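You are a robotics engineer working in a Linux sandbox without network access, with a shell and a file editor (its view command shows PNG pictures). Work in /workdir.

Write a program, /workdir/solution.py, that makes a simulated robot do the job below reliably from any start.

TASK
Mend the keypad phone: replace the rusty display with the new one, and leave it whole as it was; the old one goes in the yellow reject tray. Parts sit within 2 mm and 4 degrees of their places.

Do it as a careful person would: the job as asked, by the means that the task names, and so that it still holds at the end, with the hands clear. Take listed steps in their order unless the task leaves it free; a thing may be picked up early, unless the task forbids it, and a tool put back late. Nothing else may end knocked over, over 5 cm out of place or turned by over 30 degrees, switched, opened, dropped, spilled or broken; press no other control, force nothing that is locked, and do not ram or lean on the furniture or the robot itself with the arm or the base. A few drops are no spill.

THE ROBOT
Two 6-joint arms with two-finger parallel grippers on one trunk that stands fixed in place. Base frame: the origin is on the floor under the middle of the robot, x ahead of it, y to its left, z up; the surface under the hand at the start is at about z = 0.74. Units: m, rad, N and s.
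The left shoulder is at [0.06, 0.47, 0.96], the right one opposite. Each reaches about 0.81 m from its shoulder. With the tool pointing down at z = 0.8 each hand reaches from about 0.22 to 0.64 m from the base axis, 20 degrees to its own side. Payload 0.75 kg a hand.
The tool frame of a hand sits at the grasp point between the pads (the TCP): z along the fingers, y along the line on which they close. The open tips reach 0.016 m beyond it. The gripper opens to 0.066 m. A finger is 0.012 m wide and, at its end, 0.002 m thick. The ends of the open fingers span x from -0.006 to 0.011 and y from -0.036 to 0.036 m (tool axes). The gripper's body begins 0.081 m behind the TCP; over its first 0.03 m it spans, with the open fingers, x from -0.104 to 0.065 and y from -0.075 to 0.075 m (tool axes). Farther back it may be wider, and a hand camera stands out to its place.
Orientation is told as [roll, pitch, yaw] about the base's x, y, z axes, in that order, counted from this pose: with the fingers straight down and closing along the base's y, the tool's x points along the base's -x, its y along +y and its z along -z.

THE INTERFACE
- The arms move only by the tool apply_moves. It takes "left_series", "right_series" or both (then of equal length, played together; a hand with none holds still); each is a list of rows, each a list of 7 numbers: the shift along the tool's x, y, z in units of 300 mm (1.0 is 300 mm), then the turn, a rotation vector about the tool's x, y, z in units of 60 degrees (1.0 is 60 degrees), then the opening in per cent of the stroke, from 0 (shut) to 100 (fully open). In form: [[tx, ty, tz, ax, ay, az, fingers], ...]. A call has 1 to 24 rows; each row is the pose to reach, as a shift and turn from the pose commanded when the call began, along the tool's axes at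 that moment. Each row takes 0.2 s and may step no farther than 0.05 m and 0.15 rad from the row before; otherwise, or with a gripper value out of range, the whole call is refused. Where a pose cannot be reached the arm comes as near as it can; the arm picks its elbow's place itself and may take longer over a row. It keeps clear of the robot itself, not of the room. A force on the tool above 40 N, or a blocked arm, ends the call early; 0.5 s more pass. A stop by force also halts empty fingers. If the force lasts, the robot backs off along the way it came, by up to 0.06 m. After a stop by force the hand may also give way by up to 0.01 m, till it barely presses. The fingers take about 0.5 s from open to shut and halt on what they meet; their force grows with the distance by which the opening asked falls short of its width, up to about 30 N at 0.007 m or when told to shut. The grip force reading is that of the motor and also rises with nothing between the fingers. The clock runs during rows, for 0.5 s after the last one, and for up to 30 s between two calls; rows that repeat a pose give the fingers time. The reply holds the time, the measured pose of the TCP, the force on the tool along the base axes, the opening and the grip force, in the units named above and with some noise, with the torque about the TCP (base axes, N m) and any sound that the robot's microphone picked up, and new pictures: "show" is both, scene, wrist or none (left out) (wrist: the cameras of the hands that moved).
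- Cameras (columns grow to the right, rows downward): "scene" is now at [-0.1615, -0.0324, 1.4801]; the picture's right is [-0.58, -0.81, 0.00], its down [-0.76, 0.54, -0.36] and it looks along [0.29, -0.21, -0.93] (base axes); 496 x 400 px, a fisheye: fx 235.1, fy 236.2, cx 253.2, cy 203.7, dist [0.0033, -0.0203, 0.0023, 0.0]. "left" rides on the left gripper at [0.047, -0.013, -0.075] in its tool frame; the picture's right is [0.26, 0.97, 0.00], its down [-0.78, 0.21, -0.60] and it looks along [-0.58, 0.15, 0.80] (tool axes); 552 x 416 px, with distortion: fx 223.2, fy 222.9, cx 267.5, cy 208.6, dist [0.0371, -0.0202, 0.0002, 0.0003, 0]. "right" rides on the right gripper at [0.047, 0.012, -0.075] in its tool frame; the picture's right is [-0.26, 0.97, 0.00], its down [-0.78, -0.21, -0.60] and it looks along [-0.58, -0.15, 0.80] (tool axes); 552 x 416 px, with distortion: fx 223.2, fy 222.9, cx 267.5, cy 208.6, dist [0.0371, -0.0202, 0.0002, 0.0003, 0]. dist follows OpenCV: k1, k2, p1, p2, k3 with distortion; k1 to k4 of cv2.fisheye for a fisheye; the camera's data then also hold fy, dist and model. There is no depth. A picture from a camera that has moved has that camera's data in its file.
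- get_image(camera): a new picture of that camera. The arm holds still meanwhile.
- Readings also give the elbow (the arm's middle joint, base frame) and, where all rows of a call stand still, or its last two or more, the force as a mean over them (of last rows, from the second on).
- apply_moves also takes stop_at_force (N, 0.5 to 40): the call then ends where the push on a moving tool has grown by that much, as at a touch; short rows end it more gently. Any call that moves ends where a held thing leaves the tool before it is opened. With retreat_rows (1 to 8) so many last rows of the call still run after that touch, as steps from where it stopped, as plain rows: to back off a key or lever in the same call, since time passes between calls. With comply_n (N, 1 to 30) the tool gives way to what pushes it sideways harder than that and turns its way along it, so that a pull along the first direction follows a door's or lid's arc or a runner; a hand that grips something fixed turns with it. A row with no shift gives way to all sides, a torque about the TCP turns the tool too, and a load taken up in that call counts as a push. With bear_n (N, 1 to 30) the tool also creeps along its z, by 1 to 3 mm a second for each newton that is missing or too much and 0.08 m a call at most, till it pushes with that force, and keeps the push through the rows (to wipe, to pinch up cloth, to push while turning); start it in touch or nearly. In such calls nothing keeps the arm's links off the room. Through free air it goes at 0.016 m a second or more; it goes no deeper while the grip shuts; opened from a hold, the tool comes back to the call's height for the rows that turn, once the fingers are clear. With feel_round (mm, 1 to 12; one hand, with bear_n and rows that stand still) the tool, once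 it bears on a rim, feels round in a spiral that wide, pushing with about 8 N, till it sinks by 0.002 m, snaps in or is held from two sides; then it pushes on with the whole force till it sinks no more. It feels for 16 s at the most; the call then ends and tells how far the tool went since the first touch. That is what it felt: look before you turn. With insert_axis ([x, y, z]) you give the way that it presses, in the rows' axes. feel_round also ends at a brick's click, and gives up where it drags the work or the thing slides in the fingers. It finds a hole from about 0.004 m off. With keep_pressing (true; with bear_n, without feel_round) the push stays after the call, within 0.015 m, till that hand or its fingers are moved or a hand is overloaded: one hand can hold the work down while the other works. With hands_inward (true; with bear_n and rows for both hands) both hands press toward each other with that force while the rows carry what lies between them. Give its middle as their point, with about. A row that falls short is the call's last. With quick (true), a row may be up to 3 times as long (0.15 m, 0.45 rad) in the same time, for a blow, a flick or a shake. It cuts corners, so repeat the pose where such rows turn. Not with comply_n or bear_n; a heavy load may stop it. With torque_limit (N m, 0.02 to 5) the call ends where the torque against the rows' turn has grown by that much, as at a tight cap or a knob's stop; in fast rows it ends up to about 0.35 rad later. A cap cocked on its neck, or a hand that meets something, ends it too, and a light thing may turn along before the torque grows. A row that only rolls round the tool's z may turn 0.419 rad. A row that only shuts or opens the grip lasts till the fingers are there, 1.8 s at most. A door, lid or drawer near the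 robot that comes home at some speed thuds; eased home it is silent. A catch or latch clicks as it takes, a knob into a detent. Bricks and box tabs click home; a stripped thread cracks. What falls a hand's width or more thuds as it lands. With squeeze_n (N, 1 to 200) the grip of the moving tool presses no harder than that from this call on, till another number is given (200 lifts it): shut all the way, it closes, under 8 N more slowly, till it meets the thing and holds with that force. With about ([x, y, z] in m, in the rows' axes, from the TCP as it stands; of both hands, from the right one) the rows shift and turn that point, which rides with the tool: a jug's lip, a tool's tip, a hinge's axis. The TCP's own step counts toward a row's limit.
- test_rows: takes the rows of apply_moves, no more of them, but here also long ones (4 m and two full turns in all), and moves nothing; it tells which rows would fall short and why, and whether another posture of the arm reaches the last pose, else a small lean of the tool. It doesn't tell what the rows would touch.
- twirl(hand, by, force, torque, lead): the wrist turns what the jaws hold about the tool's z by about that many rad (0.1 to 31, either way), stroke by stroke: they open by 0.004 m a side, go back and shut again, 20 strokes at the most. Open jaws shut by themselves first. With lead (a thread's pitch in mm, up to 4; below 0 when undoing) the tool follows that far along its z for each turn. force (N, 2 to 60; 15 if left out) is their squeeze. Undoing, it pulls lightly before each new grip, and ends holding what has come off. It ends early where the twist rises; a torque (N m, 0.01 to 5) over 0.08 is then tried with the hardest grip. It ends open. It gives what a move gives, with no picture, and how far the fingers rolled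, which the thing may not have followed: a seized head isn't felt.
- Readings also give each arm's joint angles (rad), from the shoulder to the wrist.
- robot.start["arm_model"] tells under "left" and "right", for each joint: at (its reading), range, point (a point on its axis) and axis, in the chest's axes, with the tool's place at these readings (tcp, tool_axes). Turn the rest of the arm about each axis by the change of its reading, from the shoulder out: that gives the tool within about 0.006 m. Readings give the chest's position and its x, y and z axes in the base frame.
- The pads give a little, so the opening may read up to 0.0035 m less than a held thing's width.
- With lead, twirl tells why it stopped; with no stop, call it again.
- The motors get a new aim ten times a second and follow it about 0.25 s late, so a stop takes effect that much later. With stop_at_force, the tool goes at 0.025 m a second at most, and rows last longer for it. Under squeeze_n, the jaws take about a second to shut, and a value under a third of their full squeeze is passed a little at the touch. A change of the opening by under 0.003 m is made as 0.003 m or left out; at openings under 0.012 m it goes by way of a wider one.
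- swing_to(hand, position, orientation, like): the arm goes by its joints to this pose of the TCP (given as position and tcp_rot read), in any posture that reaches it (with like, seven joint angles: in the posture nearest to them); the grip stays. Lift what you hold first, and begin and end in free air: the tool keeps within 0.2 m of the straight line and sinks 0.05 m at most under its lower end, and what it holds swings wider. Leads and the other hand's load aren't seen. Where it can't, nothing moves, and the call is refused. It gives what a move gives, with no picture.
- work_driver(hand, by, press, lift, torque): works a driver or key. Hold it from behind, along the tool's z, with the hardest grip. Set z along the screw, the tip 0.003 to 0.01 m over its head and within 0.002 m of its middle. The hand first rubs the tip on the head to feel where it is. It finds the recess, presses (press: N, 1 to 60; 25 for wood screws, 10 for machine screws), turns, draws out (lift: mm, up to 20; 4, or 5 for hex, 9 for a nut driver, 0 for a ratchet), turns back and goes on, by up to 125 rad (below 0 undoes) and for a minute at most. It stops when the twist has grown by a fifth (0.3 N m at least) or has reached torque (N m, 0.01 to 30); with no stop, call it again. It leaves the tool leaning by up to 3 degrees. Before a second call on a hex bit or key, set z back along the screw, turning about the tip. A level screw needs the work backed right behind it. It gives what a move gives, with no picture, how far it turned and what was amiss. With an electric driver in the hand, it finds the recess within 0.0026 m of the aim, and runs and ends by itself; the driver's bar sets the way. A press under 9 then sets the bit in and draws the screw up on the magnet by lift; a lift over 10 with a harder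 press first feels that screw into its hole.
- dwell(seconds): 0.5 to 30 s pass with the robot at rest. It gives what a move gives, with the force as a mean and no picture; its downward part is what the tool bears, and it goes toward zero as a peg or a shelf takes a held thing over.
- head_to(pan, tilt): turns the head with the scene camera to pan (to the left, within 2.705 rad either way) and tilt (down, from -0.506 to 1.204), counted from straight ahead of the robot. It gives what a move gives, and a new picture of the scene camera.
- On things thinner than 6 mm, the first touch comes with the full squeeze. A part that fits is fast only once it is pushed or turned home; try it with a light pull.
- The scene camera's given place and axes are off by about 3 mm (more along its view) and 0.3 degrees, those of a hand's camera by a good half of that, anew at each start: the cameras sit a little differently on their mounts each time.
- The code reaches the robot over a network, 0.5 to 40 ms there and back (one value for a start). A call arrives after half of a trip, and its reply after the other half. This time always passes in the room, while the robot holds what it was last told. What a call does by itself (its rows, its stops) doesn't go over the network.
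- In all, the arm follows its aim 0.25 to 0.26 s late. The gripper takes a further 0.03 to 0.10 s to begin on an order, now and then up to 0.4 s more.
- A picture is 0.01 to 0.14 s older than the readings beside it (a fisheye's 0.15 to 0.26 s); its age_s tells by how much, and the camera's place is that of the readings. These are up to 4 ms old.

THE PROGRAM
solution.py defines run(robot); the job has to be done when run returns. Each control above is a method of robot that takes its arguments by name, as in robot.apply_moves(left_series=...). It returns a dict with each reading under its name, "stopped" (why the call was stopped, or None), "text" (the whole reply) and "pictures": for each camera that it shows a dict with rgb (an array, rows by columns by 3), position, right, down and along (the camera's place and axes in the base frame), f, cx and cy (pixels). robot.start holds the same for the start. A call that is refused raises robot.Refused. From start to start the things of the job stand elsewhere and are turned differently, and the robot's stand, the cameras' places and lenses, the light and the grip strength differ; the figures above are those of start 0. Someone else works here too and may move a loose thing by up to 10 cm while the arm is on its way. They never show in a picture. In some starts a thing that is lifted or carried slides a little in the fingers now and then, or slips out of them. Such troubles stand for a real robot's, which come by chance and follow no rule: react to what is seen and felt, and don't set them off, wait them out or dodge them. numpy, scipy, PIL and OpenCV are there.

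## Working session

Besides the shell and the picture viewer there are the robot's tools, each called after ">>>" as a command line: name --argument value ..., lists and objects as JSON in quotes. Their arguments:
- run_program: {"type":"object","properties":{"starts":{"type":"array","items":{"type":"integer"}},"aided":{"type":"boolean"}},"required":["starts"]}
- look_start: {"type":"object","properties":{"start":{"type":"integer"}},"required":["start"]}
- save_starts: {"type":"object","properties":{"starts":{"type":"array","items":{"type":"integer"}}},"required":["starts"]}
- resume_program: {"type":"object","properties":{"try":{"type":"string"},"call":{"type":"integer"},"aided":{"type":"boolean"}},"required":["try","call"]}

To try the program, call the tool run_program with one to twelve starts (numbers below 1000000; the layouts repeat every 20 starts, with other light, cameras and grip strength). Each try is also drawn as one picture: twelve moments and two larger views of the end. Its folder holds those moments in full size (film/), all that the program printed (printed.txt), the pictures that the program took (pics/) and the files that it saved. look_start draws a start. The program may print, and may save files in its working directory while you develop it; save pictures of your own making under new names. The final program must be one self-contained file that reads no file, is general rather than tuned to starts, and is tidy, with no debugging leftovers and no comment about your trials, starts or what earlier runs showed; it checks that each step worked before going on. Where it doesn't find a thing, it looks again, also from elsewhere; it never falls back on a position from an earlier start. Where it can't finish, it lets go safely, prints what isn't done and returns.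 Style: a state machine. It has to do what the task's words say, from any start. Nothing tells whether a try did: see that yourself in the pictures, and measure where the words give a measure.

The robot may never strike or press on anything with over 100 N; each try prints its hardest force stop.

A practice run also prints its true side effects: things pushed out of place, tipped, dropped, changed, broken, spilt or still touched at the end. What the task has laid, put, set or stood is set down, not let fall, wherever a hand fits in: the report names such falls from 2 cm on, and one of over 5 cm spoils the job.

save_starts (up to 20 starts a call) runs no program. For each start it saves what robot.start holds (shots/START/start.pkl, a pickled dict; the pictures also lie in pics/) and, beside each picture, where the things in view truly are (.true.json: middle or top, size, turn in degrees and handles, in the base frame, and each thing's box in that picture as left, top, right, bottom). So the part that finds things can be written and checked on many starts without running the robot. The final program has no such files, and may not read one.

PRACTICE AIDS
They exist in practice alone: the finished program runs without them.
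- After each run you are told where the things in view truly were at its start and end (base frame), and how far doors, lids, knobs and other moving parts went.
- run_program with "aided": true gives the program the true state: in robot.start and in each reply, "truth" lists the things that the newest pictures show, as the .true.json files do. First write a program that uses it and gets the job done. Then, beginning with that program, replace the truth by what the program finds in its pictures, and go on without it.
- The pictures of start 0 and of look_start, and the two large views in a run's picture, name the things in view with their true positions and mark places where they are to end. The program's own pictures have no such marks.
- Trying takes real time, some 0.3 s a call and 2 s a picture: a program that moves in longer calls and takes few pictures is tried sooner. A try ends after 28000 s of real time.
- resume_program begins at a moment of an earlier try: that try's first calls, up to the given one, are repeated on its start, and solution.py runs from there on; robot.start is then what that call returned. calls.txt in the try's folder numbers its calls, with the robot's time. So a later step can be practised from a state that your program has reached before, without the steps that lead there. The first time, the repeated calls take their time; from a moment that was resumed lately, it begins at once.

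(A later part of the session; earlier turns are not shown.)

View /workdir/runs/069_start126/film.png

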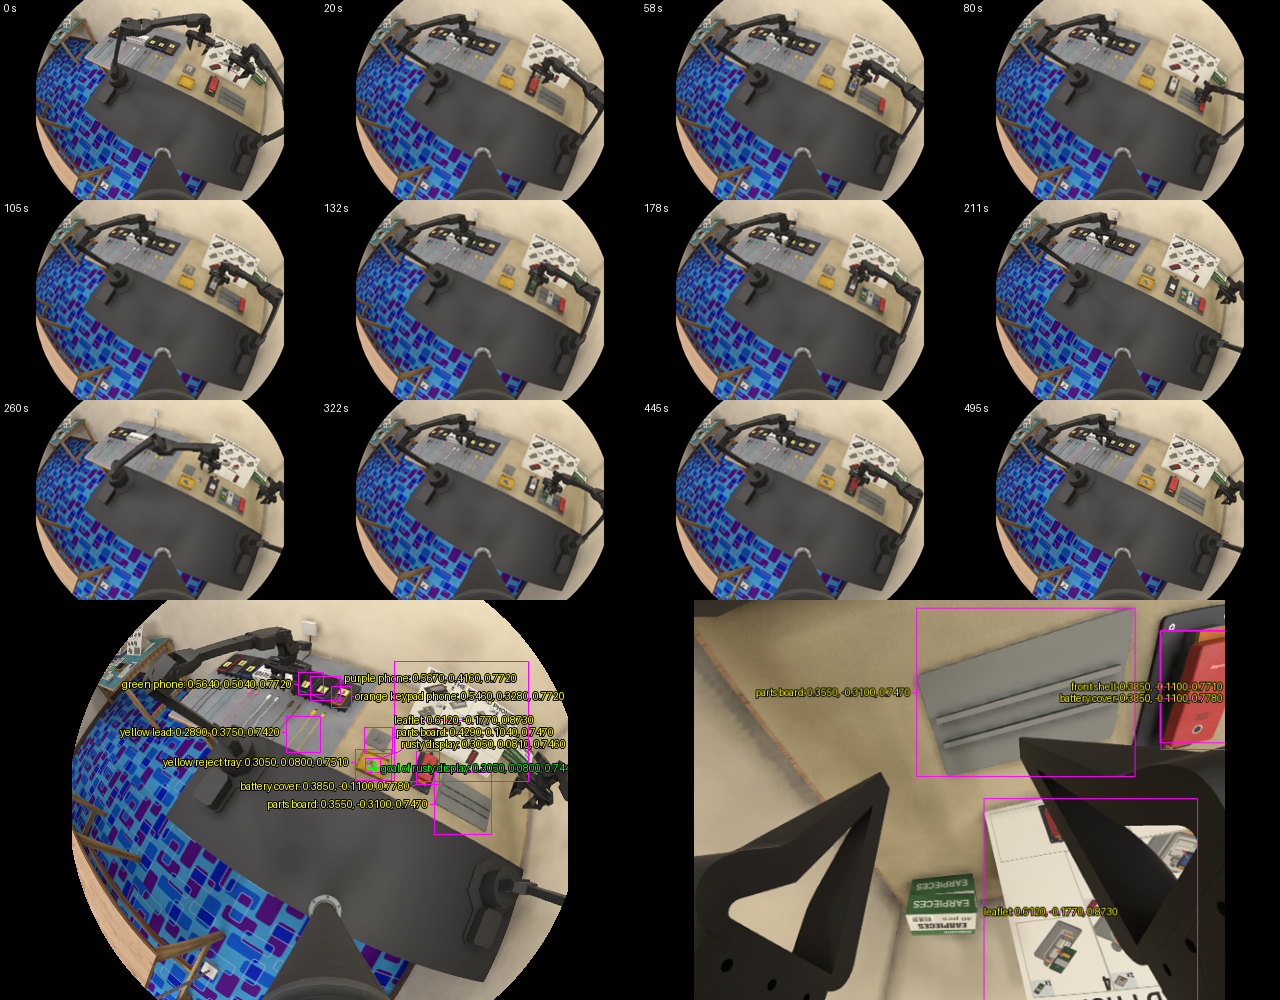

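View /workdir/pics/ends.png

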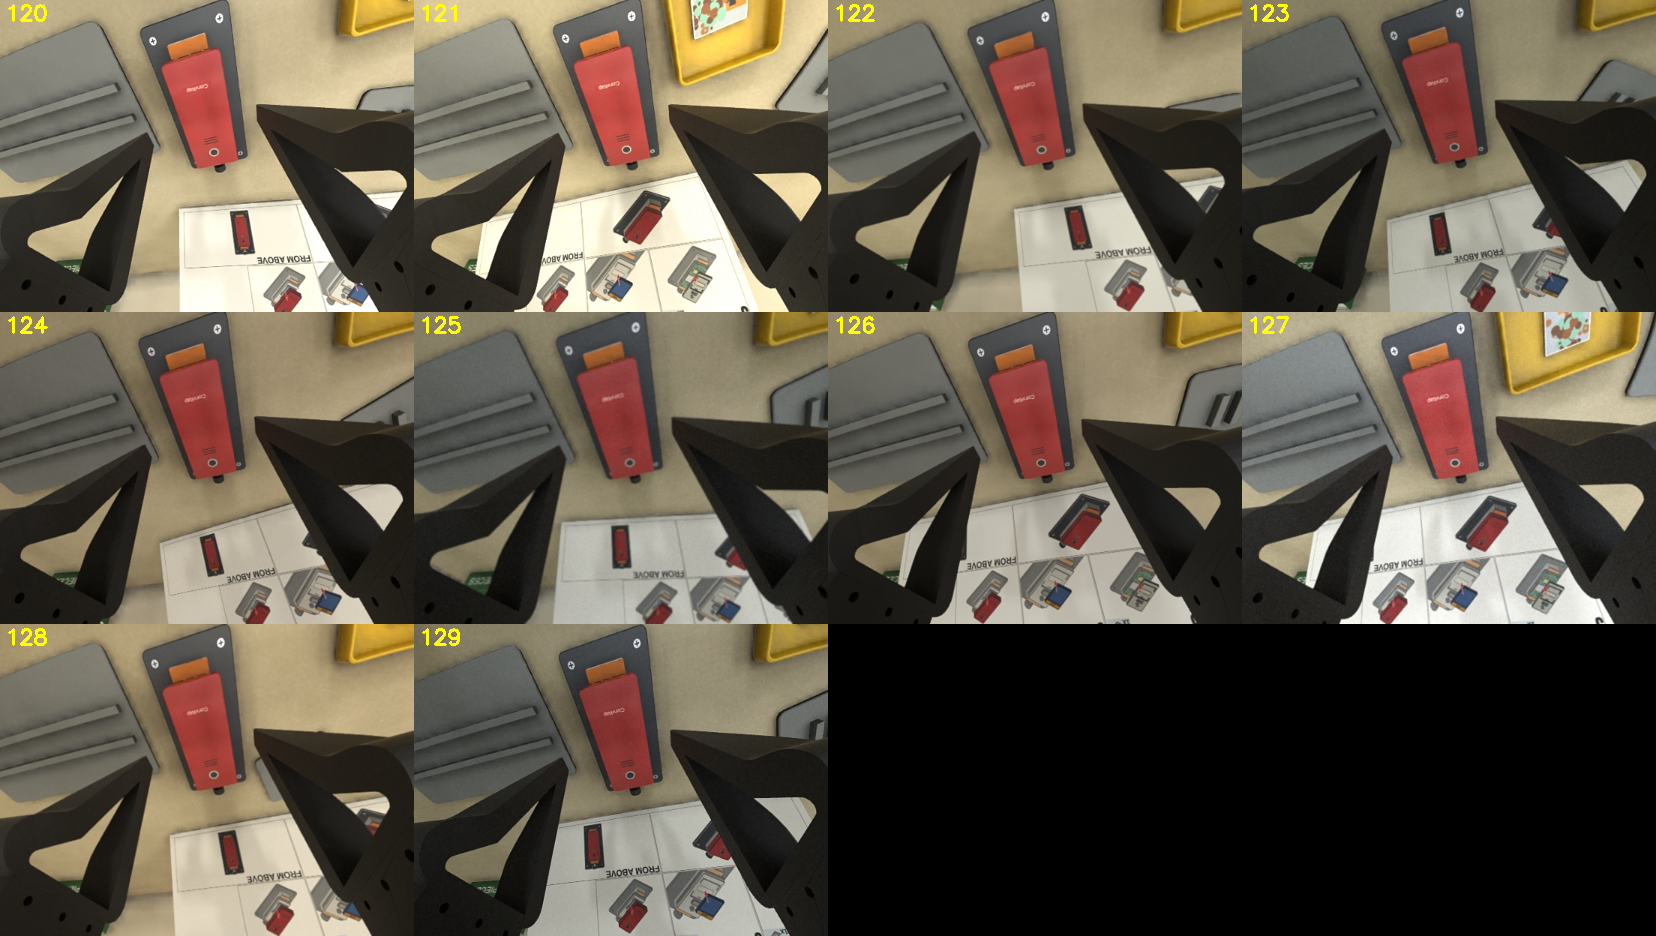

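>>> run_program --starts '[130,131,132,133,134,135,136,137,138,139]'

```text
start 130: the program ran to its end; ended at 521 s after 542 calls; force stops 0; side effects: none; picture: runs/070_start130/film.png
truly, at the start (base frame, m): new display middle [0.443, 0.103, 0.757], turned -95.0 degrees; front shell middle [0.385, -0.11, 0.771], turned -90.0 degrees; battery cover middle [0.385, -0.11, 0.778], turned -90.0 degrees; rejects top [0.305, 0.08, 0.744], turned -87.0 degrees; yellow reject tray middle [0.305, 0.08, 0.751], turned -87.0 degrees; parts board middle [0.443, 0.103, 0.747], turned -94.0 degrees; parts board middle [0.355, -0.31, 0.747], turned -90.0 degrees; leaflet middle [0.61, -0.123, 0.873], turned -90.0 degrees; yellow small plug middle [0.431, 0.354, 0.744], turned -90.0 degrees; yellow lead middle [0.289, 0.375, 0.742]; orange keypad phone middle [0.546, 0.328, 0.772], turned -90.0 degrees; yellow wide plug middle [0.431, 0.396, 0.744], turned -90.0 degrees
truly, at the end (base frame, m): new display middle [0.406, -0.11, 0.771], turned -90.0 degrees; front shell middle [0.385, -0.11, 0.771], turned -90.0 degrees; battery cover middle [0.385, -0.11, 0.778], turned -90.0 degrees; rusty display middle [0.306, 0.082, 0.746], turned -64.0 degrees; rejects top [0.305, 0.08, 0.744], turned -87.0 degrees; yellow lead middle [0.289, 0.375, 0.742]; parts board middle [0.355, -0.31, 0.747], turned -90.0 degrees; orange keypad phone middle [0.546, 0.328, 0.772], turned -90.0 degrees; purple phone middle [0.567, 0.416, 0.772], turned -90.0 degrees; green phone middle [0.564, 0.504, 0.772], turned -90.0 degrees; yellow reject tray middle [0.305, 0.08, 0.751], turned -87.0 degrees; parts board middle [0.443, 0.103, 0.747], turned -94.0 degrees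; leaflet middle [0.61, -0.123, 0.873], turned -90.0 degrees

start 131: the program ran to its end; ended at 537 s after 568 calls; force stops 0; side effects: none; picture: runs/070_start131/film.png
truly, at the start (base frame, m): new display middle [0.459, 0.013, 0.757], turned -121.0 degrees; front shell middle [0.385, -0.11, 0.771], turned -90.0 degrees; battery cover middle [0.385, -0.11, 0.778], turned -90.0 degrees; rejects top [0.305, 0.08, 0.744], turned -87.0 degrees; yellow reject tray middle [0.305, 0.08, 0.751], turned -87.0 degrees; parts board middle [0.459, 0.013, 0.747], turned -120.0 degrees; parts board middle [0.355, -0.31, 0.747], turned -90.0 degrees; yellow small plug middle [0.431, 0.354, 0.744], turned -90.0 degrees; yellow lead middle [0.289, 0.375, 0.742]; orange keypad phone middle [0.546, 0.328, 0.772], turned -90.0 degrees; yellow wide plug middle [0.431, 0.396, 0.744], turned -90.0 degrees; leaflet middle [0.7, -0.053, 0.873], turned -85.0 degrees; purple phone middle [0.567, 0.416, 0.772], turned -90.0 degrees
truly, at the end (base frame, m): new display middle [0.406, -0.11, 0.771], turned -90.0 degrees; front shell middle [0.385, -0.11, 0.771], turned -90.0 degrees; battery cover middle [0.385, -0.11, 0.778], turned -90.0 degrees; rusty display middle [0.306, 0.082, 0.746], turned -179.0 degrees; rejects top [0.305, 0.08, 0.744], turned -87.0 degrees; yellow lead middle [0.289, 0.375, 0.742]; parts board middle [0.355, -0.31, 0.747], turned -90.0 degrees; orange keypad phone middle [0.546, 0.328, 0.772], turned -90.0 degrees; purple phone middle [0.567, 0.416, 0.772], turned -90.0 degrees; green phone middle [0.564, 0.504, 0.772], turned -90.0 degrees; yellow reject tray middle [0.305, 0.08, 0.751], turned -87.0 degrees

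start 132: the program ran to its end; ended at 635 s after 622 calls; force stops 0; side effects: none; picture: runs/070_start132/film.png
truly, at the start (base frame, m): new display middle [0.426, 0.072, 0.757], turned -83.0 degrees; front shell middle [0.385, -0.11, 0.771], turned -90.0 degrees; battery cover middle [0.385, -0.11, 0.778], turned -90.0 degrees; rejects top [0.305, 0.08, 0.744], turned -87.0 degrees; parts board middle [0.355, -0.31, 0.747], turned -90.0 degrees; yellow reject tray middle [0.305, 0.08, 0.751], turned -87.0 degrees; parts board middle [0.426, 0.072, 0.747], turned -82.0 degrees; leaflet middle [0.652, -0.067, 0.873], turned -79.0 degrees; yellow lead middle [0.289, 0.375, 0.742]
truly, at the end (base frame, m): new display middle [0.406, -0.11, 0.771], turned -90.0 degrees; front shell middle [0.385, -0.11, 0.771], turned -90.0 degrees; battery cover middle [0.385, -0.11, 0.778], turned -90.0 degrees; rusty display middle [0.305, 0.08, 0.746], turned -41.0 degrees; rejects top [0.305, 0.08, 0.744], turned -87.0 degrees; yellow lead middle [0.289, 0.375, 0.742]; parts board middle [0.354, -0.315, 0.747], turned -90.0 degrees; orange keypad phone middle [0.546, 0.328, 0.772], turned -90.0 degrees; purple phone middle [0.567, 0.416, 0.772], turned -90.0 degrees; green phone middle [0.564, 0.504, 0.772], turned -90.0 degrees; yellow reject tray middle [0.305, 0.08, 0.751], turned -87.0 degrees; parts board middle [0.426, 0.072, 0.747], turned -82.0 degrees
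battery to rails: the right arm stopped: stopped in row 8 (right hand): the held thing left the tool; the commanded pose is now the measured one
new display to jig: the right arm stopped: stopped in row 10 (right hand): the held thing left the tool; the commanded pose is now the measured one

start 133: the program ran to its end; ended at 582 s after 621 calls; force stops 0; side effects: none; picture: runs/070_start133/film.png
truly, at the start (base frame, m): new display middle [0.422, 0.195, 0.757], turned -125.0 degrees; front shell middle [0.435, -0.06, 0.771], turned -90.0 degrees; battery cover middle [0.435, -0.06, 0.778], turned -90.0 degrees; rejects top [0.372, 0.066, 0.744], turned 6.0 degrees; parts board middle [0.405, -0.26, 0.747], turned -90.0 degrees; parts board middle [0.422, 0.195, 0.747], turned -124.0 degrees; yellow reject tray middle [0.372, 0.066, 0.751], turned 6.0 degrees; leaflet middle [0.714, -0.122, 0.873], turned -103.0 degrees; yellow lead middle [0.339, 0.425, 0.742]; yellow small plug middle [0.481, 0.404, 0.744], turned -90.0 degrees; orange keypad phone middle [0.596, 0.378, 0.772], turned -90.0 degrees; yellow wide plug middle [0.481, 0.446, 0.744], turned -90.0 degrees; brown pin plug middle [0.485, 0.522, 0.744], turned -90.0 degrees; purple phone middle [0.617, 0.466, 0.772], turned -90.0 degrees
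truly, at the end (base frame, m): new display middle [0.456, -0.06, 0.771], turned -90.0 degrees; phone board middle [0.435, -0.06, 0.775], turned -90.0 degrees; front shell middle [0.435, -0.06, 0.771], turned -90.0 degrees; battery cover middle [0.435, -0.06, 0.778], turned -89.0 degrees; rusty display middle [0.372, 0.065, 0.746], turned -174.0 degrees; rejects top [0.372, 0.066, 0.744], turned 6.0 degrees; yellow lead middle [0.339, 0.425, 0.742]; parts board middle [0.405, -0.26, 0.747], turned -90.0 degrees; brown pin plug middle [0.485, 0.522, 0.744], turned -90.0 degrees; parts board middle [0.422, 0.195, 0.747], turned -124.0 degrees; orange keypad phone middle [0.596, 0.378, 0.772], turned -90.0 degrees; purple phone middle [0.617, 0.466, 0.772], turned -90.0 degrees; green phone middle [0.614, 0.554, 0.772], turned -90.0 degrees; yellow reject tray middle [0.372, 0.066, 0.751], turned 6.0 degrees

start 134: the program ran to its end; ended at 544 s after 587 calls; force stops 0; side effects: none; picture: runs/070_start134/film.png
truly, at the start (base frame, m): new display middle [0.431, 0.076, 0.757], turned -97.0 degrees; front shell middle [0.385, -0.11, 0.771], turned -90.0 degrees; battery cover middle [0.385, -0.11, 0.778], turned -90.0 degrees; rejects top [0.305, 0.08, 0.744], turned -87.0 degrees; yellow reject tray middle [0.305, 0.08, 0.751], turned -87.0 degrees; parts board middle [0.431, 0.076, 0.747], turned -96.0 degrees; parts board middle [0.355, -0.31, 0.747], turned -90.0 degrees; leaflet middle [0.643, -0.088, 0.873], turned -95.0 degrees; yellow small plug middle [0.431, 0.354, 0.744], turned -90.0 degrees; orange keypad phone middle [0.546, 0.328, 0.772], turned -90.0 degrees; yellow lead middle [0.289, 0.375, 0.742]; yellow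 wide plug middle [0.431, 0.396, 0.744], turned -90.0 degrees
truly, at the end (base frame, m): new display middle [0.406, -0.11, 0.771], turned -90.0 degrees; phone board middle [0.385, -0.11, 0.775], turned -90.0 degrees; front shell middle [0.385, -0.11, 0.771], turned -90.0 degrees; battery cover middle [0.385, -0.11, 0.778], turned -90.0 degrees; rusty display middle [0.306, 0.08, 0.746], turned -19.0 degrees; rejects top [0.305, 0.08, 0.744], turned -87.0 degrees; yellow lead middle [0.289, 0.375, 0.742]; parts board middle [0.355, -0.31, 0.747], turned -90.0 degrees; yellow small plug middle [0.431, 0.354, 0.744], turned -90.0 degrees; orange keypad phone middle [0.546, 0.328, 0.772], turned -90.0 degrees; purple phone middle [0.567, 0.416, 0.772], turned -90.0 degrees; green phone middle [0.564, 0.504, 0.772], turned -90.0 degrees; yellow reject tray middle [0.305, 0.08, 0.751], turned -87.0 degrees; parts board middle [0.431, 0.076, 0.747], turned -96.0 degrees

start 135: the program ran to its end; ended at 549 s after 591 calls; force stops 0; side effects: none; picture: runs/070_start135/film.png
truly, at the start (base frame, m): new display middle [0.476, 0.085, 0.757], turned -76.0 degrees; front shell middle [0.385, -0.11, 0.771], turned -90.0 degrees; battery cover middle [0.385, -0.11, 0.778], turned -90.0 degrees; rejects top [0.305, 0.08, 0.744], turned -87.0 degrees; yellow reject tray middle [0.305, 0.08, 0.751], turned -87.0 degrees; parts board middle [0.476, 0.085, 0.747], turned -75.0 degrees; yellow small plug middle [0.431, 0.354, 0.744], turned -90.0 degrees; yellow lead middle [0.289, 0.375, 0.742]; orange keypad phone middle [0.546, 0.328, 0.772], turned -90.0 degrees; parts board middle [0.355, -0.31, 0.747], turned -90.0 degrees; yellow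 wide plug middle [0.43, 0.396, 0.744], turned -90.0 degrees
truly, at the end (base frame, m): new display middle [0.406, -0.11, 0.771], turned -90.0 degrees; front shell middle [0.385, -0.11, 0.771], turned -90.0 degrees; battery cover middle [0.385, -0.11, 0.778], turned -90.0 degrees; rusty display middle [0.304, 0.081, 0.746], turned -179.0 degrees; rejects top [0.305, 0.08, 0.744], turned -87.0 degrees; yellow lead middle [0.289, 0.375, 0.742]; parts board middle [0.355, -0.31, 0.747], turned -90.0 degrees; orange keypad phone middle [0.546, 0.328, 0.772], turned -90.0 degrees; purple phone middle [0.567, 0.416, 0.772], turned -90.0 degrees; green phone middle [0.564, 0.504, 0.772], turned -90.0 degrees; yellow reject tray middle [0.305, 0.08, 0.751], turned -87.0 degrees; parts board middle [0.476, 0.085, 0.747], turned -75.0 degrees

start 136: the program ran to its end; ended at 562 s after 615 calls; force stops 0; side effects: none; picture: runs/070_start136/film.png
truly, at the start (base frame, m): new display middle [0.467, 0.061, 0.757], turned -82.0 degrees; front shell middle [0.385, -0.11, 0.771], turned -90.0 degrees; battery cover middle [0.385, -0.11, 0.778], turned -90.0 degrees; rejects top [0.305, 0.08, 0.744], turned -87.0 degrees; yellow reject tray middle [0.305, 0.08, 0.751], turned -87.0 degrees; parts board middle [0.467, 0.061, 0.747], turned -81.0 degrees; parts board middle [0.355, -0.31, 0.747], turned -90.0 degrees; leaflet middle [0.652, 0.004, 0.873], turned -84.0 degrees; yellow lead middle [0.289, 0.375, 0.742]; orange keypad phone middle [0.546, 0.328, 0.772], turned -90.0 degrees; yellow wide plug middle [0.431, 0.396, 0.744], turned -90.0 degrees
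truly, at the end (base frame, m): new display middle [0.406, -0.11, 0.771], turned -90.0 degrees; front shell middle [0.385, -0.11, 0.771], turned -90.0 degrees; battery cover middle [0.385, -0.11, 0.778], turned -90.0 degrees; rusty display middle [0.307, 0.081, 0.746], turned -41.0 degrees; rejects top [0.305, 0.08, 0.744], turned -87.0 degrees; yellow lead middle [0.289, 0.375, 0.742]; parts board middle [0.355, -0.31, 0.747], turned -90.0 degrees; orange keypad phone middle [0.546, 0.328, 0.772], turned -90.0 degrees; purple phone middle [0.567, 0.416, 0.772], turned -90.0 degrees; green phone middle [0.564, 0.504, 0.772], turned -90.0 degrees; yellow reject tray middle [0.305, 0.08, 0.751], turned -87.0 degrees; parts board middle [0.467, 0.061, 0.747], turned -81.0 degrees
new display to jig: the right arm stopped: stopped in row 3 (right hand): the held thing left the tool; the commanded pose is now the measured one
board to jig: the right arm stopped: stopped in row 3 (right hand): the held thing left the tool; the commanded pose is now the measured one

start 137: the program ran to its end; ended at 591 s after 621 calls; force stops 0; side effects: none; picture: runs/070_start137/film.png
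truly, at the start (base frame, m): new display middle [0.474, 0.046, 0.757], turned -89.0 degrees; front shell middle [0.435, -0.06, 0.771], turned -90.0 degrees; battery cover middle [0.435, -0.06, 0.778], turned -90.0 degrees; rejects top [0.355, 0.13, 0.744], turned -87.0 degrees; yellow reject tray middle [0.355, 0.13, 0.751], turned -87.0 degrees; parts board middle [0.405, -0.26, 0.747], turned -90.0 degrees; parts board middle [0.474, 0.046, 0.747], turned -88.0 degrees; yellow lead middle [0.339, 0.425, 0.742]; orange keypad phone middle [0.596, 0.378, 0.772], turned -90.0 degrees; yellow wide plug middle [0.481, 0.446, 0.744], turned -90.0 degrees; leaflet middle [0.701, -0.035, 0.873], turned -84.0 degrees; purple phone middle [0.617, 0.466, 0.772], turned -90.0 degrees; brown pin plug middle [0.485, 0.522, 0.744], turned -90.0 degrees
truly, at the end (base frame, m): new display middle [0.456, -0.06, 0.771], turned -90.0 degrees; front shell middle [0.435, -0.06, 0.771], turned -90.0 degrees; battery cover middle [0.435, -0.06, 0.778], turned -90.0 degrees; rusty display middle [0.352, 0.13, 0.746], turned -87.0 degrees; rejects top [0.355, 0.13, 0.744], turned -87.0 degrees; yellow lead middle [0.339, 0.425, 0.742]; parts board middle [0.405, -0.26, 0.747], turned -90.0 degrees; orange keypad phone middle [0.596, 0.378, 0.772], turned -90.0 degrees; yellow reject tray middle [0.355, 0.13, 0.751], turned -87.0 degrees; purple phone middle [0.617, 0.466, 0.772], turned -90.0 degrees; green phone middle [0.614, 0.554, 0.772], turned -90.0 degrees

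start 138: the program ran to its end; ended at 474 s after 509 calls; force stops 0; side effects: none; picture: runs/070_start138/film.png
truly, at the start (base frame, m): new display middle [0.47, -0.003, 0.757], turned -91.0 degrees; front shell middle [0.385, -0.11, 0.771], turned -90.0 degrees; battery cover middle [0.385, -0.11, 0.778], turned -90.0 degrees; rejects top [0.305, 0.08, 0.744], turned -87.0 degrees; yellow reject tray middle [0.305, 0.08, 0.751], turned -87.0 degrees; parts board middle [0.47, -0.003, 0.747], turned -90.0 degrees; parts board middle [0.355, -0.31, 0.747], turned -90.0 degrees; yellow small plug middle [0.431, 0.354, 0.744], turned -90.0 degrees; leaflet middle [0.672, -0.092, 0.873], turned -78.0 degrees; orange keypad phone middle [0.546, 0.328, 0.772], turned -90.0 degrees; yellow lead middle [0.289, 0.375, 0.742]; yellow wide plug middle [0.431, 0.396, 0.744], turned -90.0 degrees
truly, at the end (base frame, m): new display middle [0.406, -0.11, 0.771], turned -90.0 degrees; front shell middle [0.385, -0.11, 0.771], turned -90.0 degrees; battery cover middle [0.385, -0.11, 0.778], turned -90.0 degrees; rusty display middle [0.306, 0.085, 0.746], turned -179.0 degrees; rejects top [0.305, 0.08, 0.744], turned -87.0 degrees; yellow lead middle [0.289, 0.375, 0.742]; parts board middle [0.355, -0.31, 0.747], turned -90.0 degrees; orange keypad phone middle [0.546, 0.328, 0.772], turned -90.0 degrees; purple phone middle [0.567, 0.416, 0.772], turned -90.0 degrees; green phone middle [0.564, 0.504, 0.772], turned -90.0 degrees; yellow reject tray middle [0.305, 0.08, 0.751], turned -87.0 degrees

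start 139: the program ran to its end; ended at 537 s after 575 calls; force stops 0; side effects: none; picture: runs/070_start139/film.png
truly, at the start (base frame, m): new display middle [0.478, 0.092, 0.757], turned -130.0 degrees; front shell middle [0.385, -0.11, 0.771], turned -90.0 degrees; battery cover middle [0.385, -0.11, 0.778], turned -90.0 degrees; rejects top [0.305, 0.08, 0.744], turned -87.0 degrees; yellow reject tray middle [0.305, 0.08, 0.751], turned -87.0 degrees; parts board middle [0.355, -0.31, 0.747], turned -90.0 degrees; parts board middle [0.478, 0.092, 0.747], turned -129.0 degrees; leaflet middle [0.688, -0.134, 0.873], turned -84.0 degrees; yellow small plug middle [0.431, 0.354, 0.744], turned -90.0 degrees; yellow lead middle [0.289, 0.375, 0.742]; orange keypad phone middle [0.546, 0.328, 0.772], turned -90.0 degrees; yellow wide plug middle [0.43, 0.396, 0.744], turned -90.0 degrees
truly, at the end (base frame, m): new display middle [0.406, -0.11, 0.771], turned -90.0 degrees; front shell middle [0.385, -0.11, 0.771], turned -90.0 degrees; battery cover middle [0.385, -0.11, 0.778], turned -90.0 degrees; rusty display middle [0.305, 0.082, 0.746], turned -41.0 degrees; rejects top [0.305, 0.08, 0.744], turned -87.0 degrees; yellow lead middle [0.289, 0.375, 0.742]; parts board middle [0.355, -0.31, 0.747], turned -90.0 degrees; orange keypad phone middle [0.546, 0.328, 0.772], turned -90.0 degrees; purple phone middle [0.567, 0.416, 0.772], turned -90.0 degrees; green phone middle [0.564, 0.504, 0.772], turned -90.0 degrees; yellow reject tray middle [0.305, 0.08, 0.751], turned -87.0 degrees; parts board middle [0.478, 0.092, 0.747], turned -129.0 degrees
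```

```bash
cd /workdir; cmp solution.py /tmp/solution_069.py && cmp solution.py runs/070_start139/solution.py && echo same; grep -l "not done" runs/069*/printed.txt runs/070*/printed.txt; cat runs/069*/printed.txt runs/070*/printed.txt | grep -c "left the tool"; grep -n "#" solution.py | grep -iE "start |run |try|trial|debug|todo" ; head -22 solution.py; python3 - <<'E'
import glob,cv2,numpy as np
T=[]
for s in range(130,140):
    fs=sorted(glob.glob(f'/workdir/runs/070_start{s}/pics/*_right.png')+glob.glob(f'/workdir/runs/070_start{s}/pics/*_left.png'),key=lambda f:int(f.split('/')[-1].split('_')[0]))
    im=cv2.imread(fs[-1]); im=cv2.resize(im,(414,312)); cv2.putText(im,str(s),(5,20),0,.7,(0,255,255),2); T.append(im)
T+=[T[0]*0]*2
cv2.imwrite('/workdir/pics/ends2.png',np.vstack([np.hstack(T[i:i+4]) for i in (0,4,8)]))
E
```

```text
same
8
29:# ---------------------------------------------------------------- geometry
"""Mends the keypad phone: its rusty display is swapped for the new one.

Cover, battery, chassis and board are lifted out and laid on the rails, the rusty
display goes into the reject tray, and the new display and the four parts go back in.
Every thing is located by fitting a model of its edges to the hand cameras' pictures.

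Lengths are in mm and angles in rad. A pose is a 4 x 4 matrix. A thing's own frame sits
at the middle of its underside, x along the phone toward its lens, z up. A hand's frame
sits between its fingertips, with the base's axes when the fingers point down.
"""
import re
from collections import namedtuple
from itertools import chain, permutations, product

import cv2
import numpy as np
from numpy.linalg import inv, norm, solve
from scipy.ndimage import gaussian_filter1d
from scipy.spatial.transform import Rotation

TABLE = 740.0                   # height of the table top
TABLE_EDGE = 238.0              # x from which on there is table
```

View /workdir/pics/ends2.png

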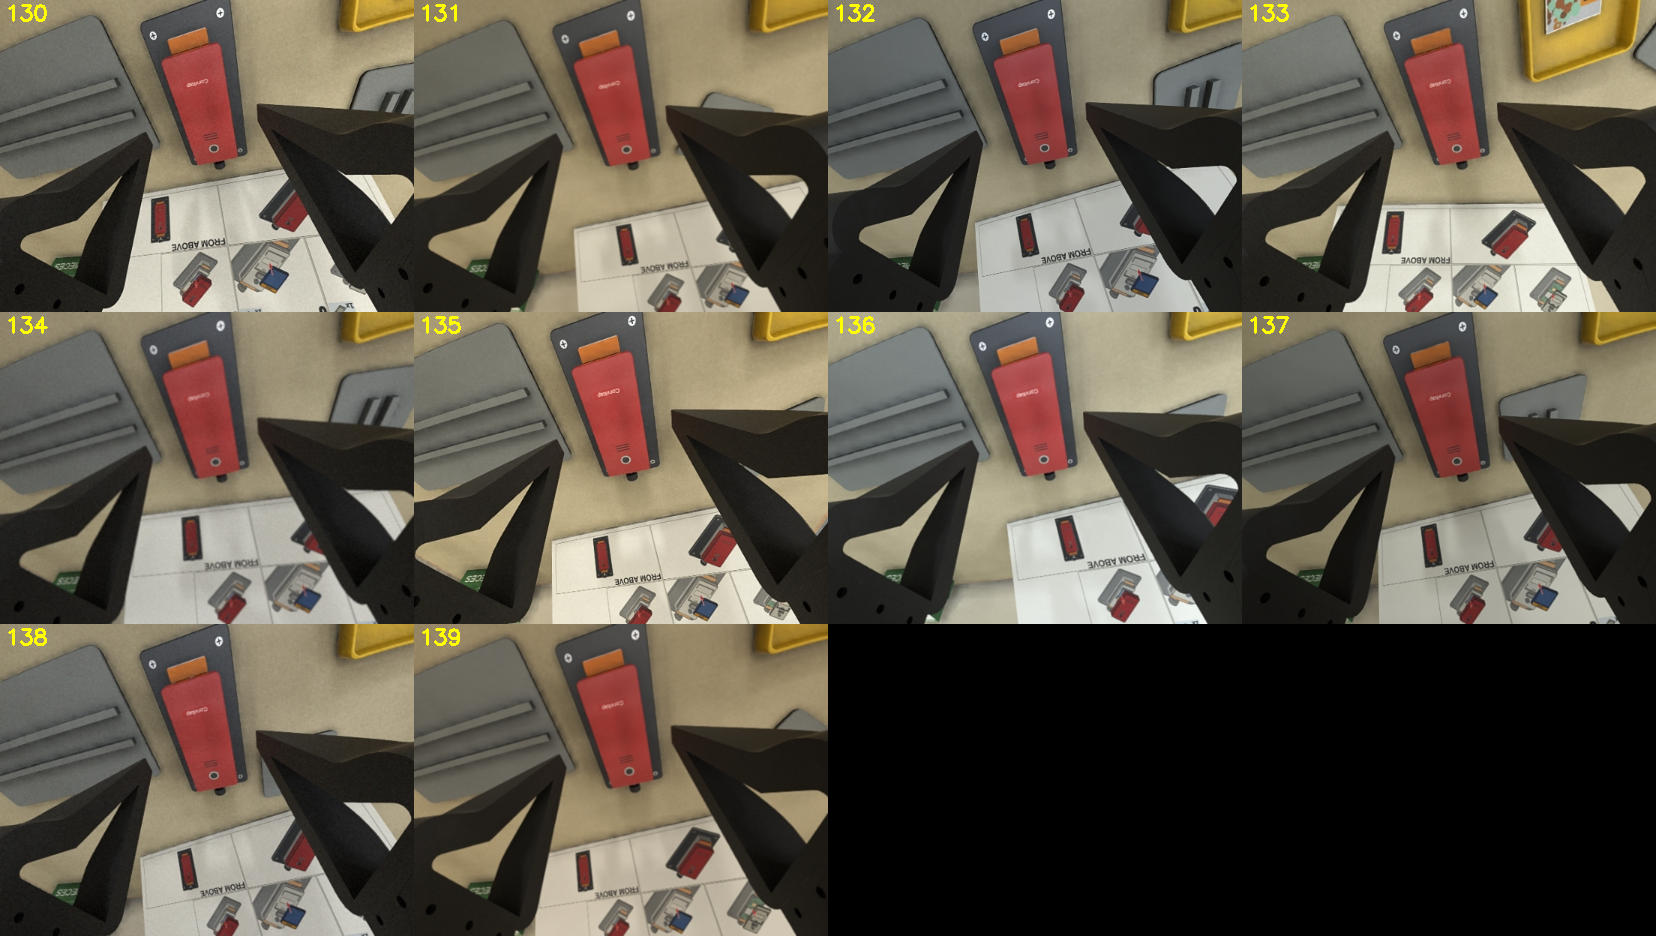

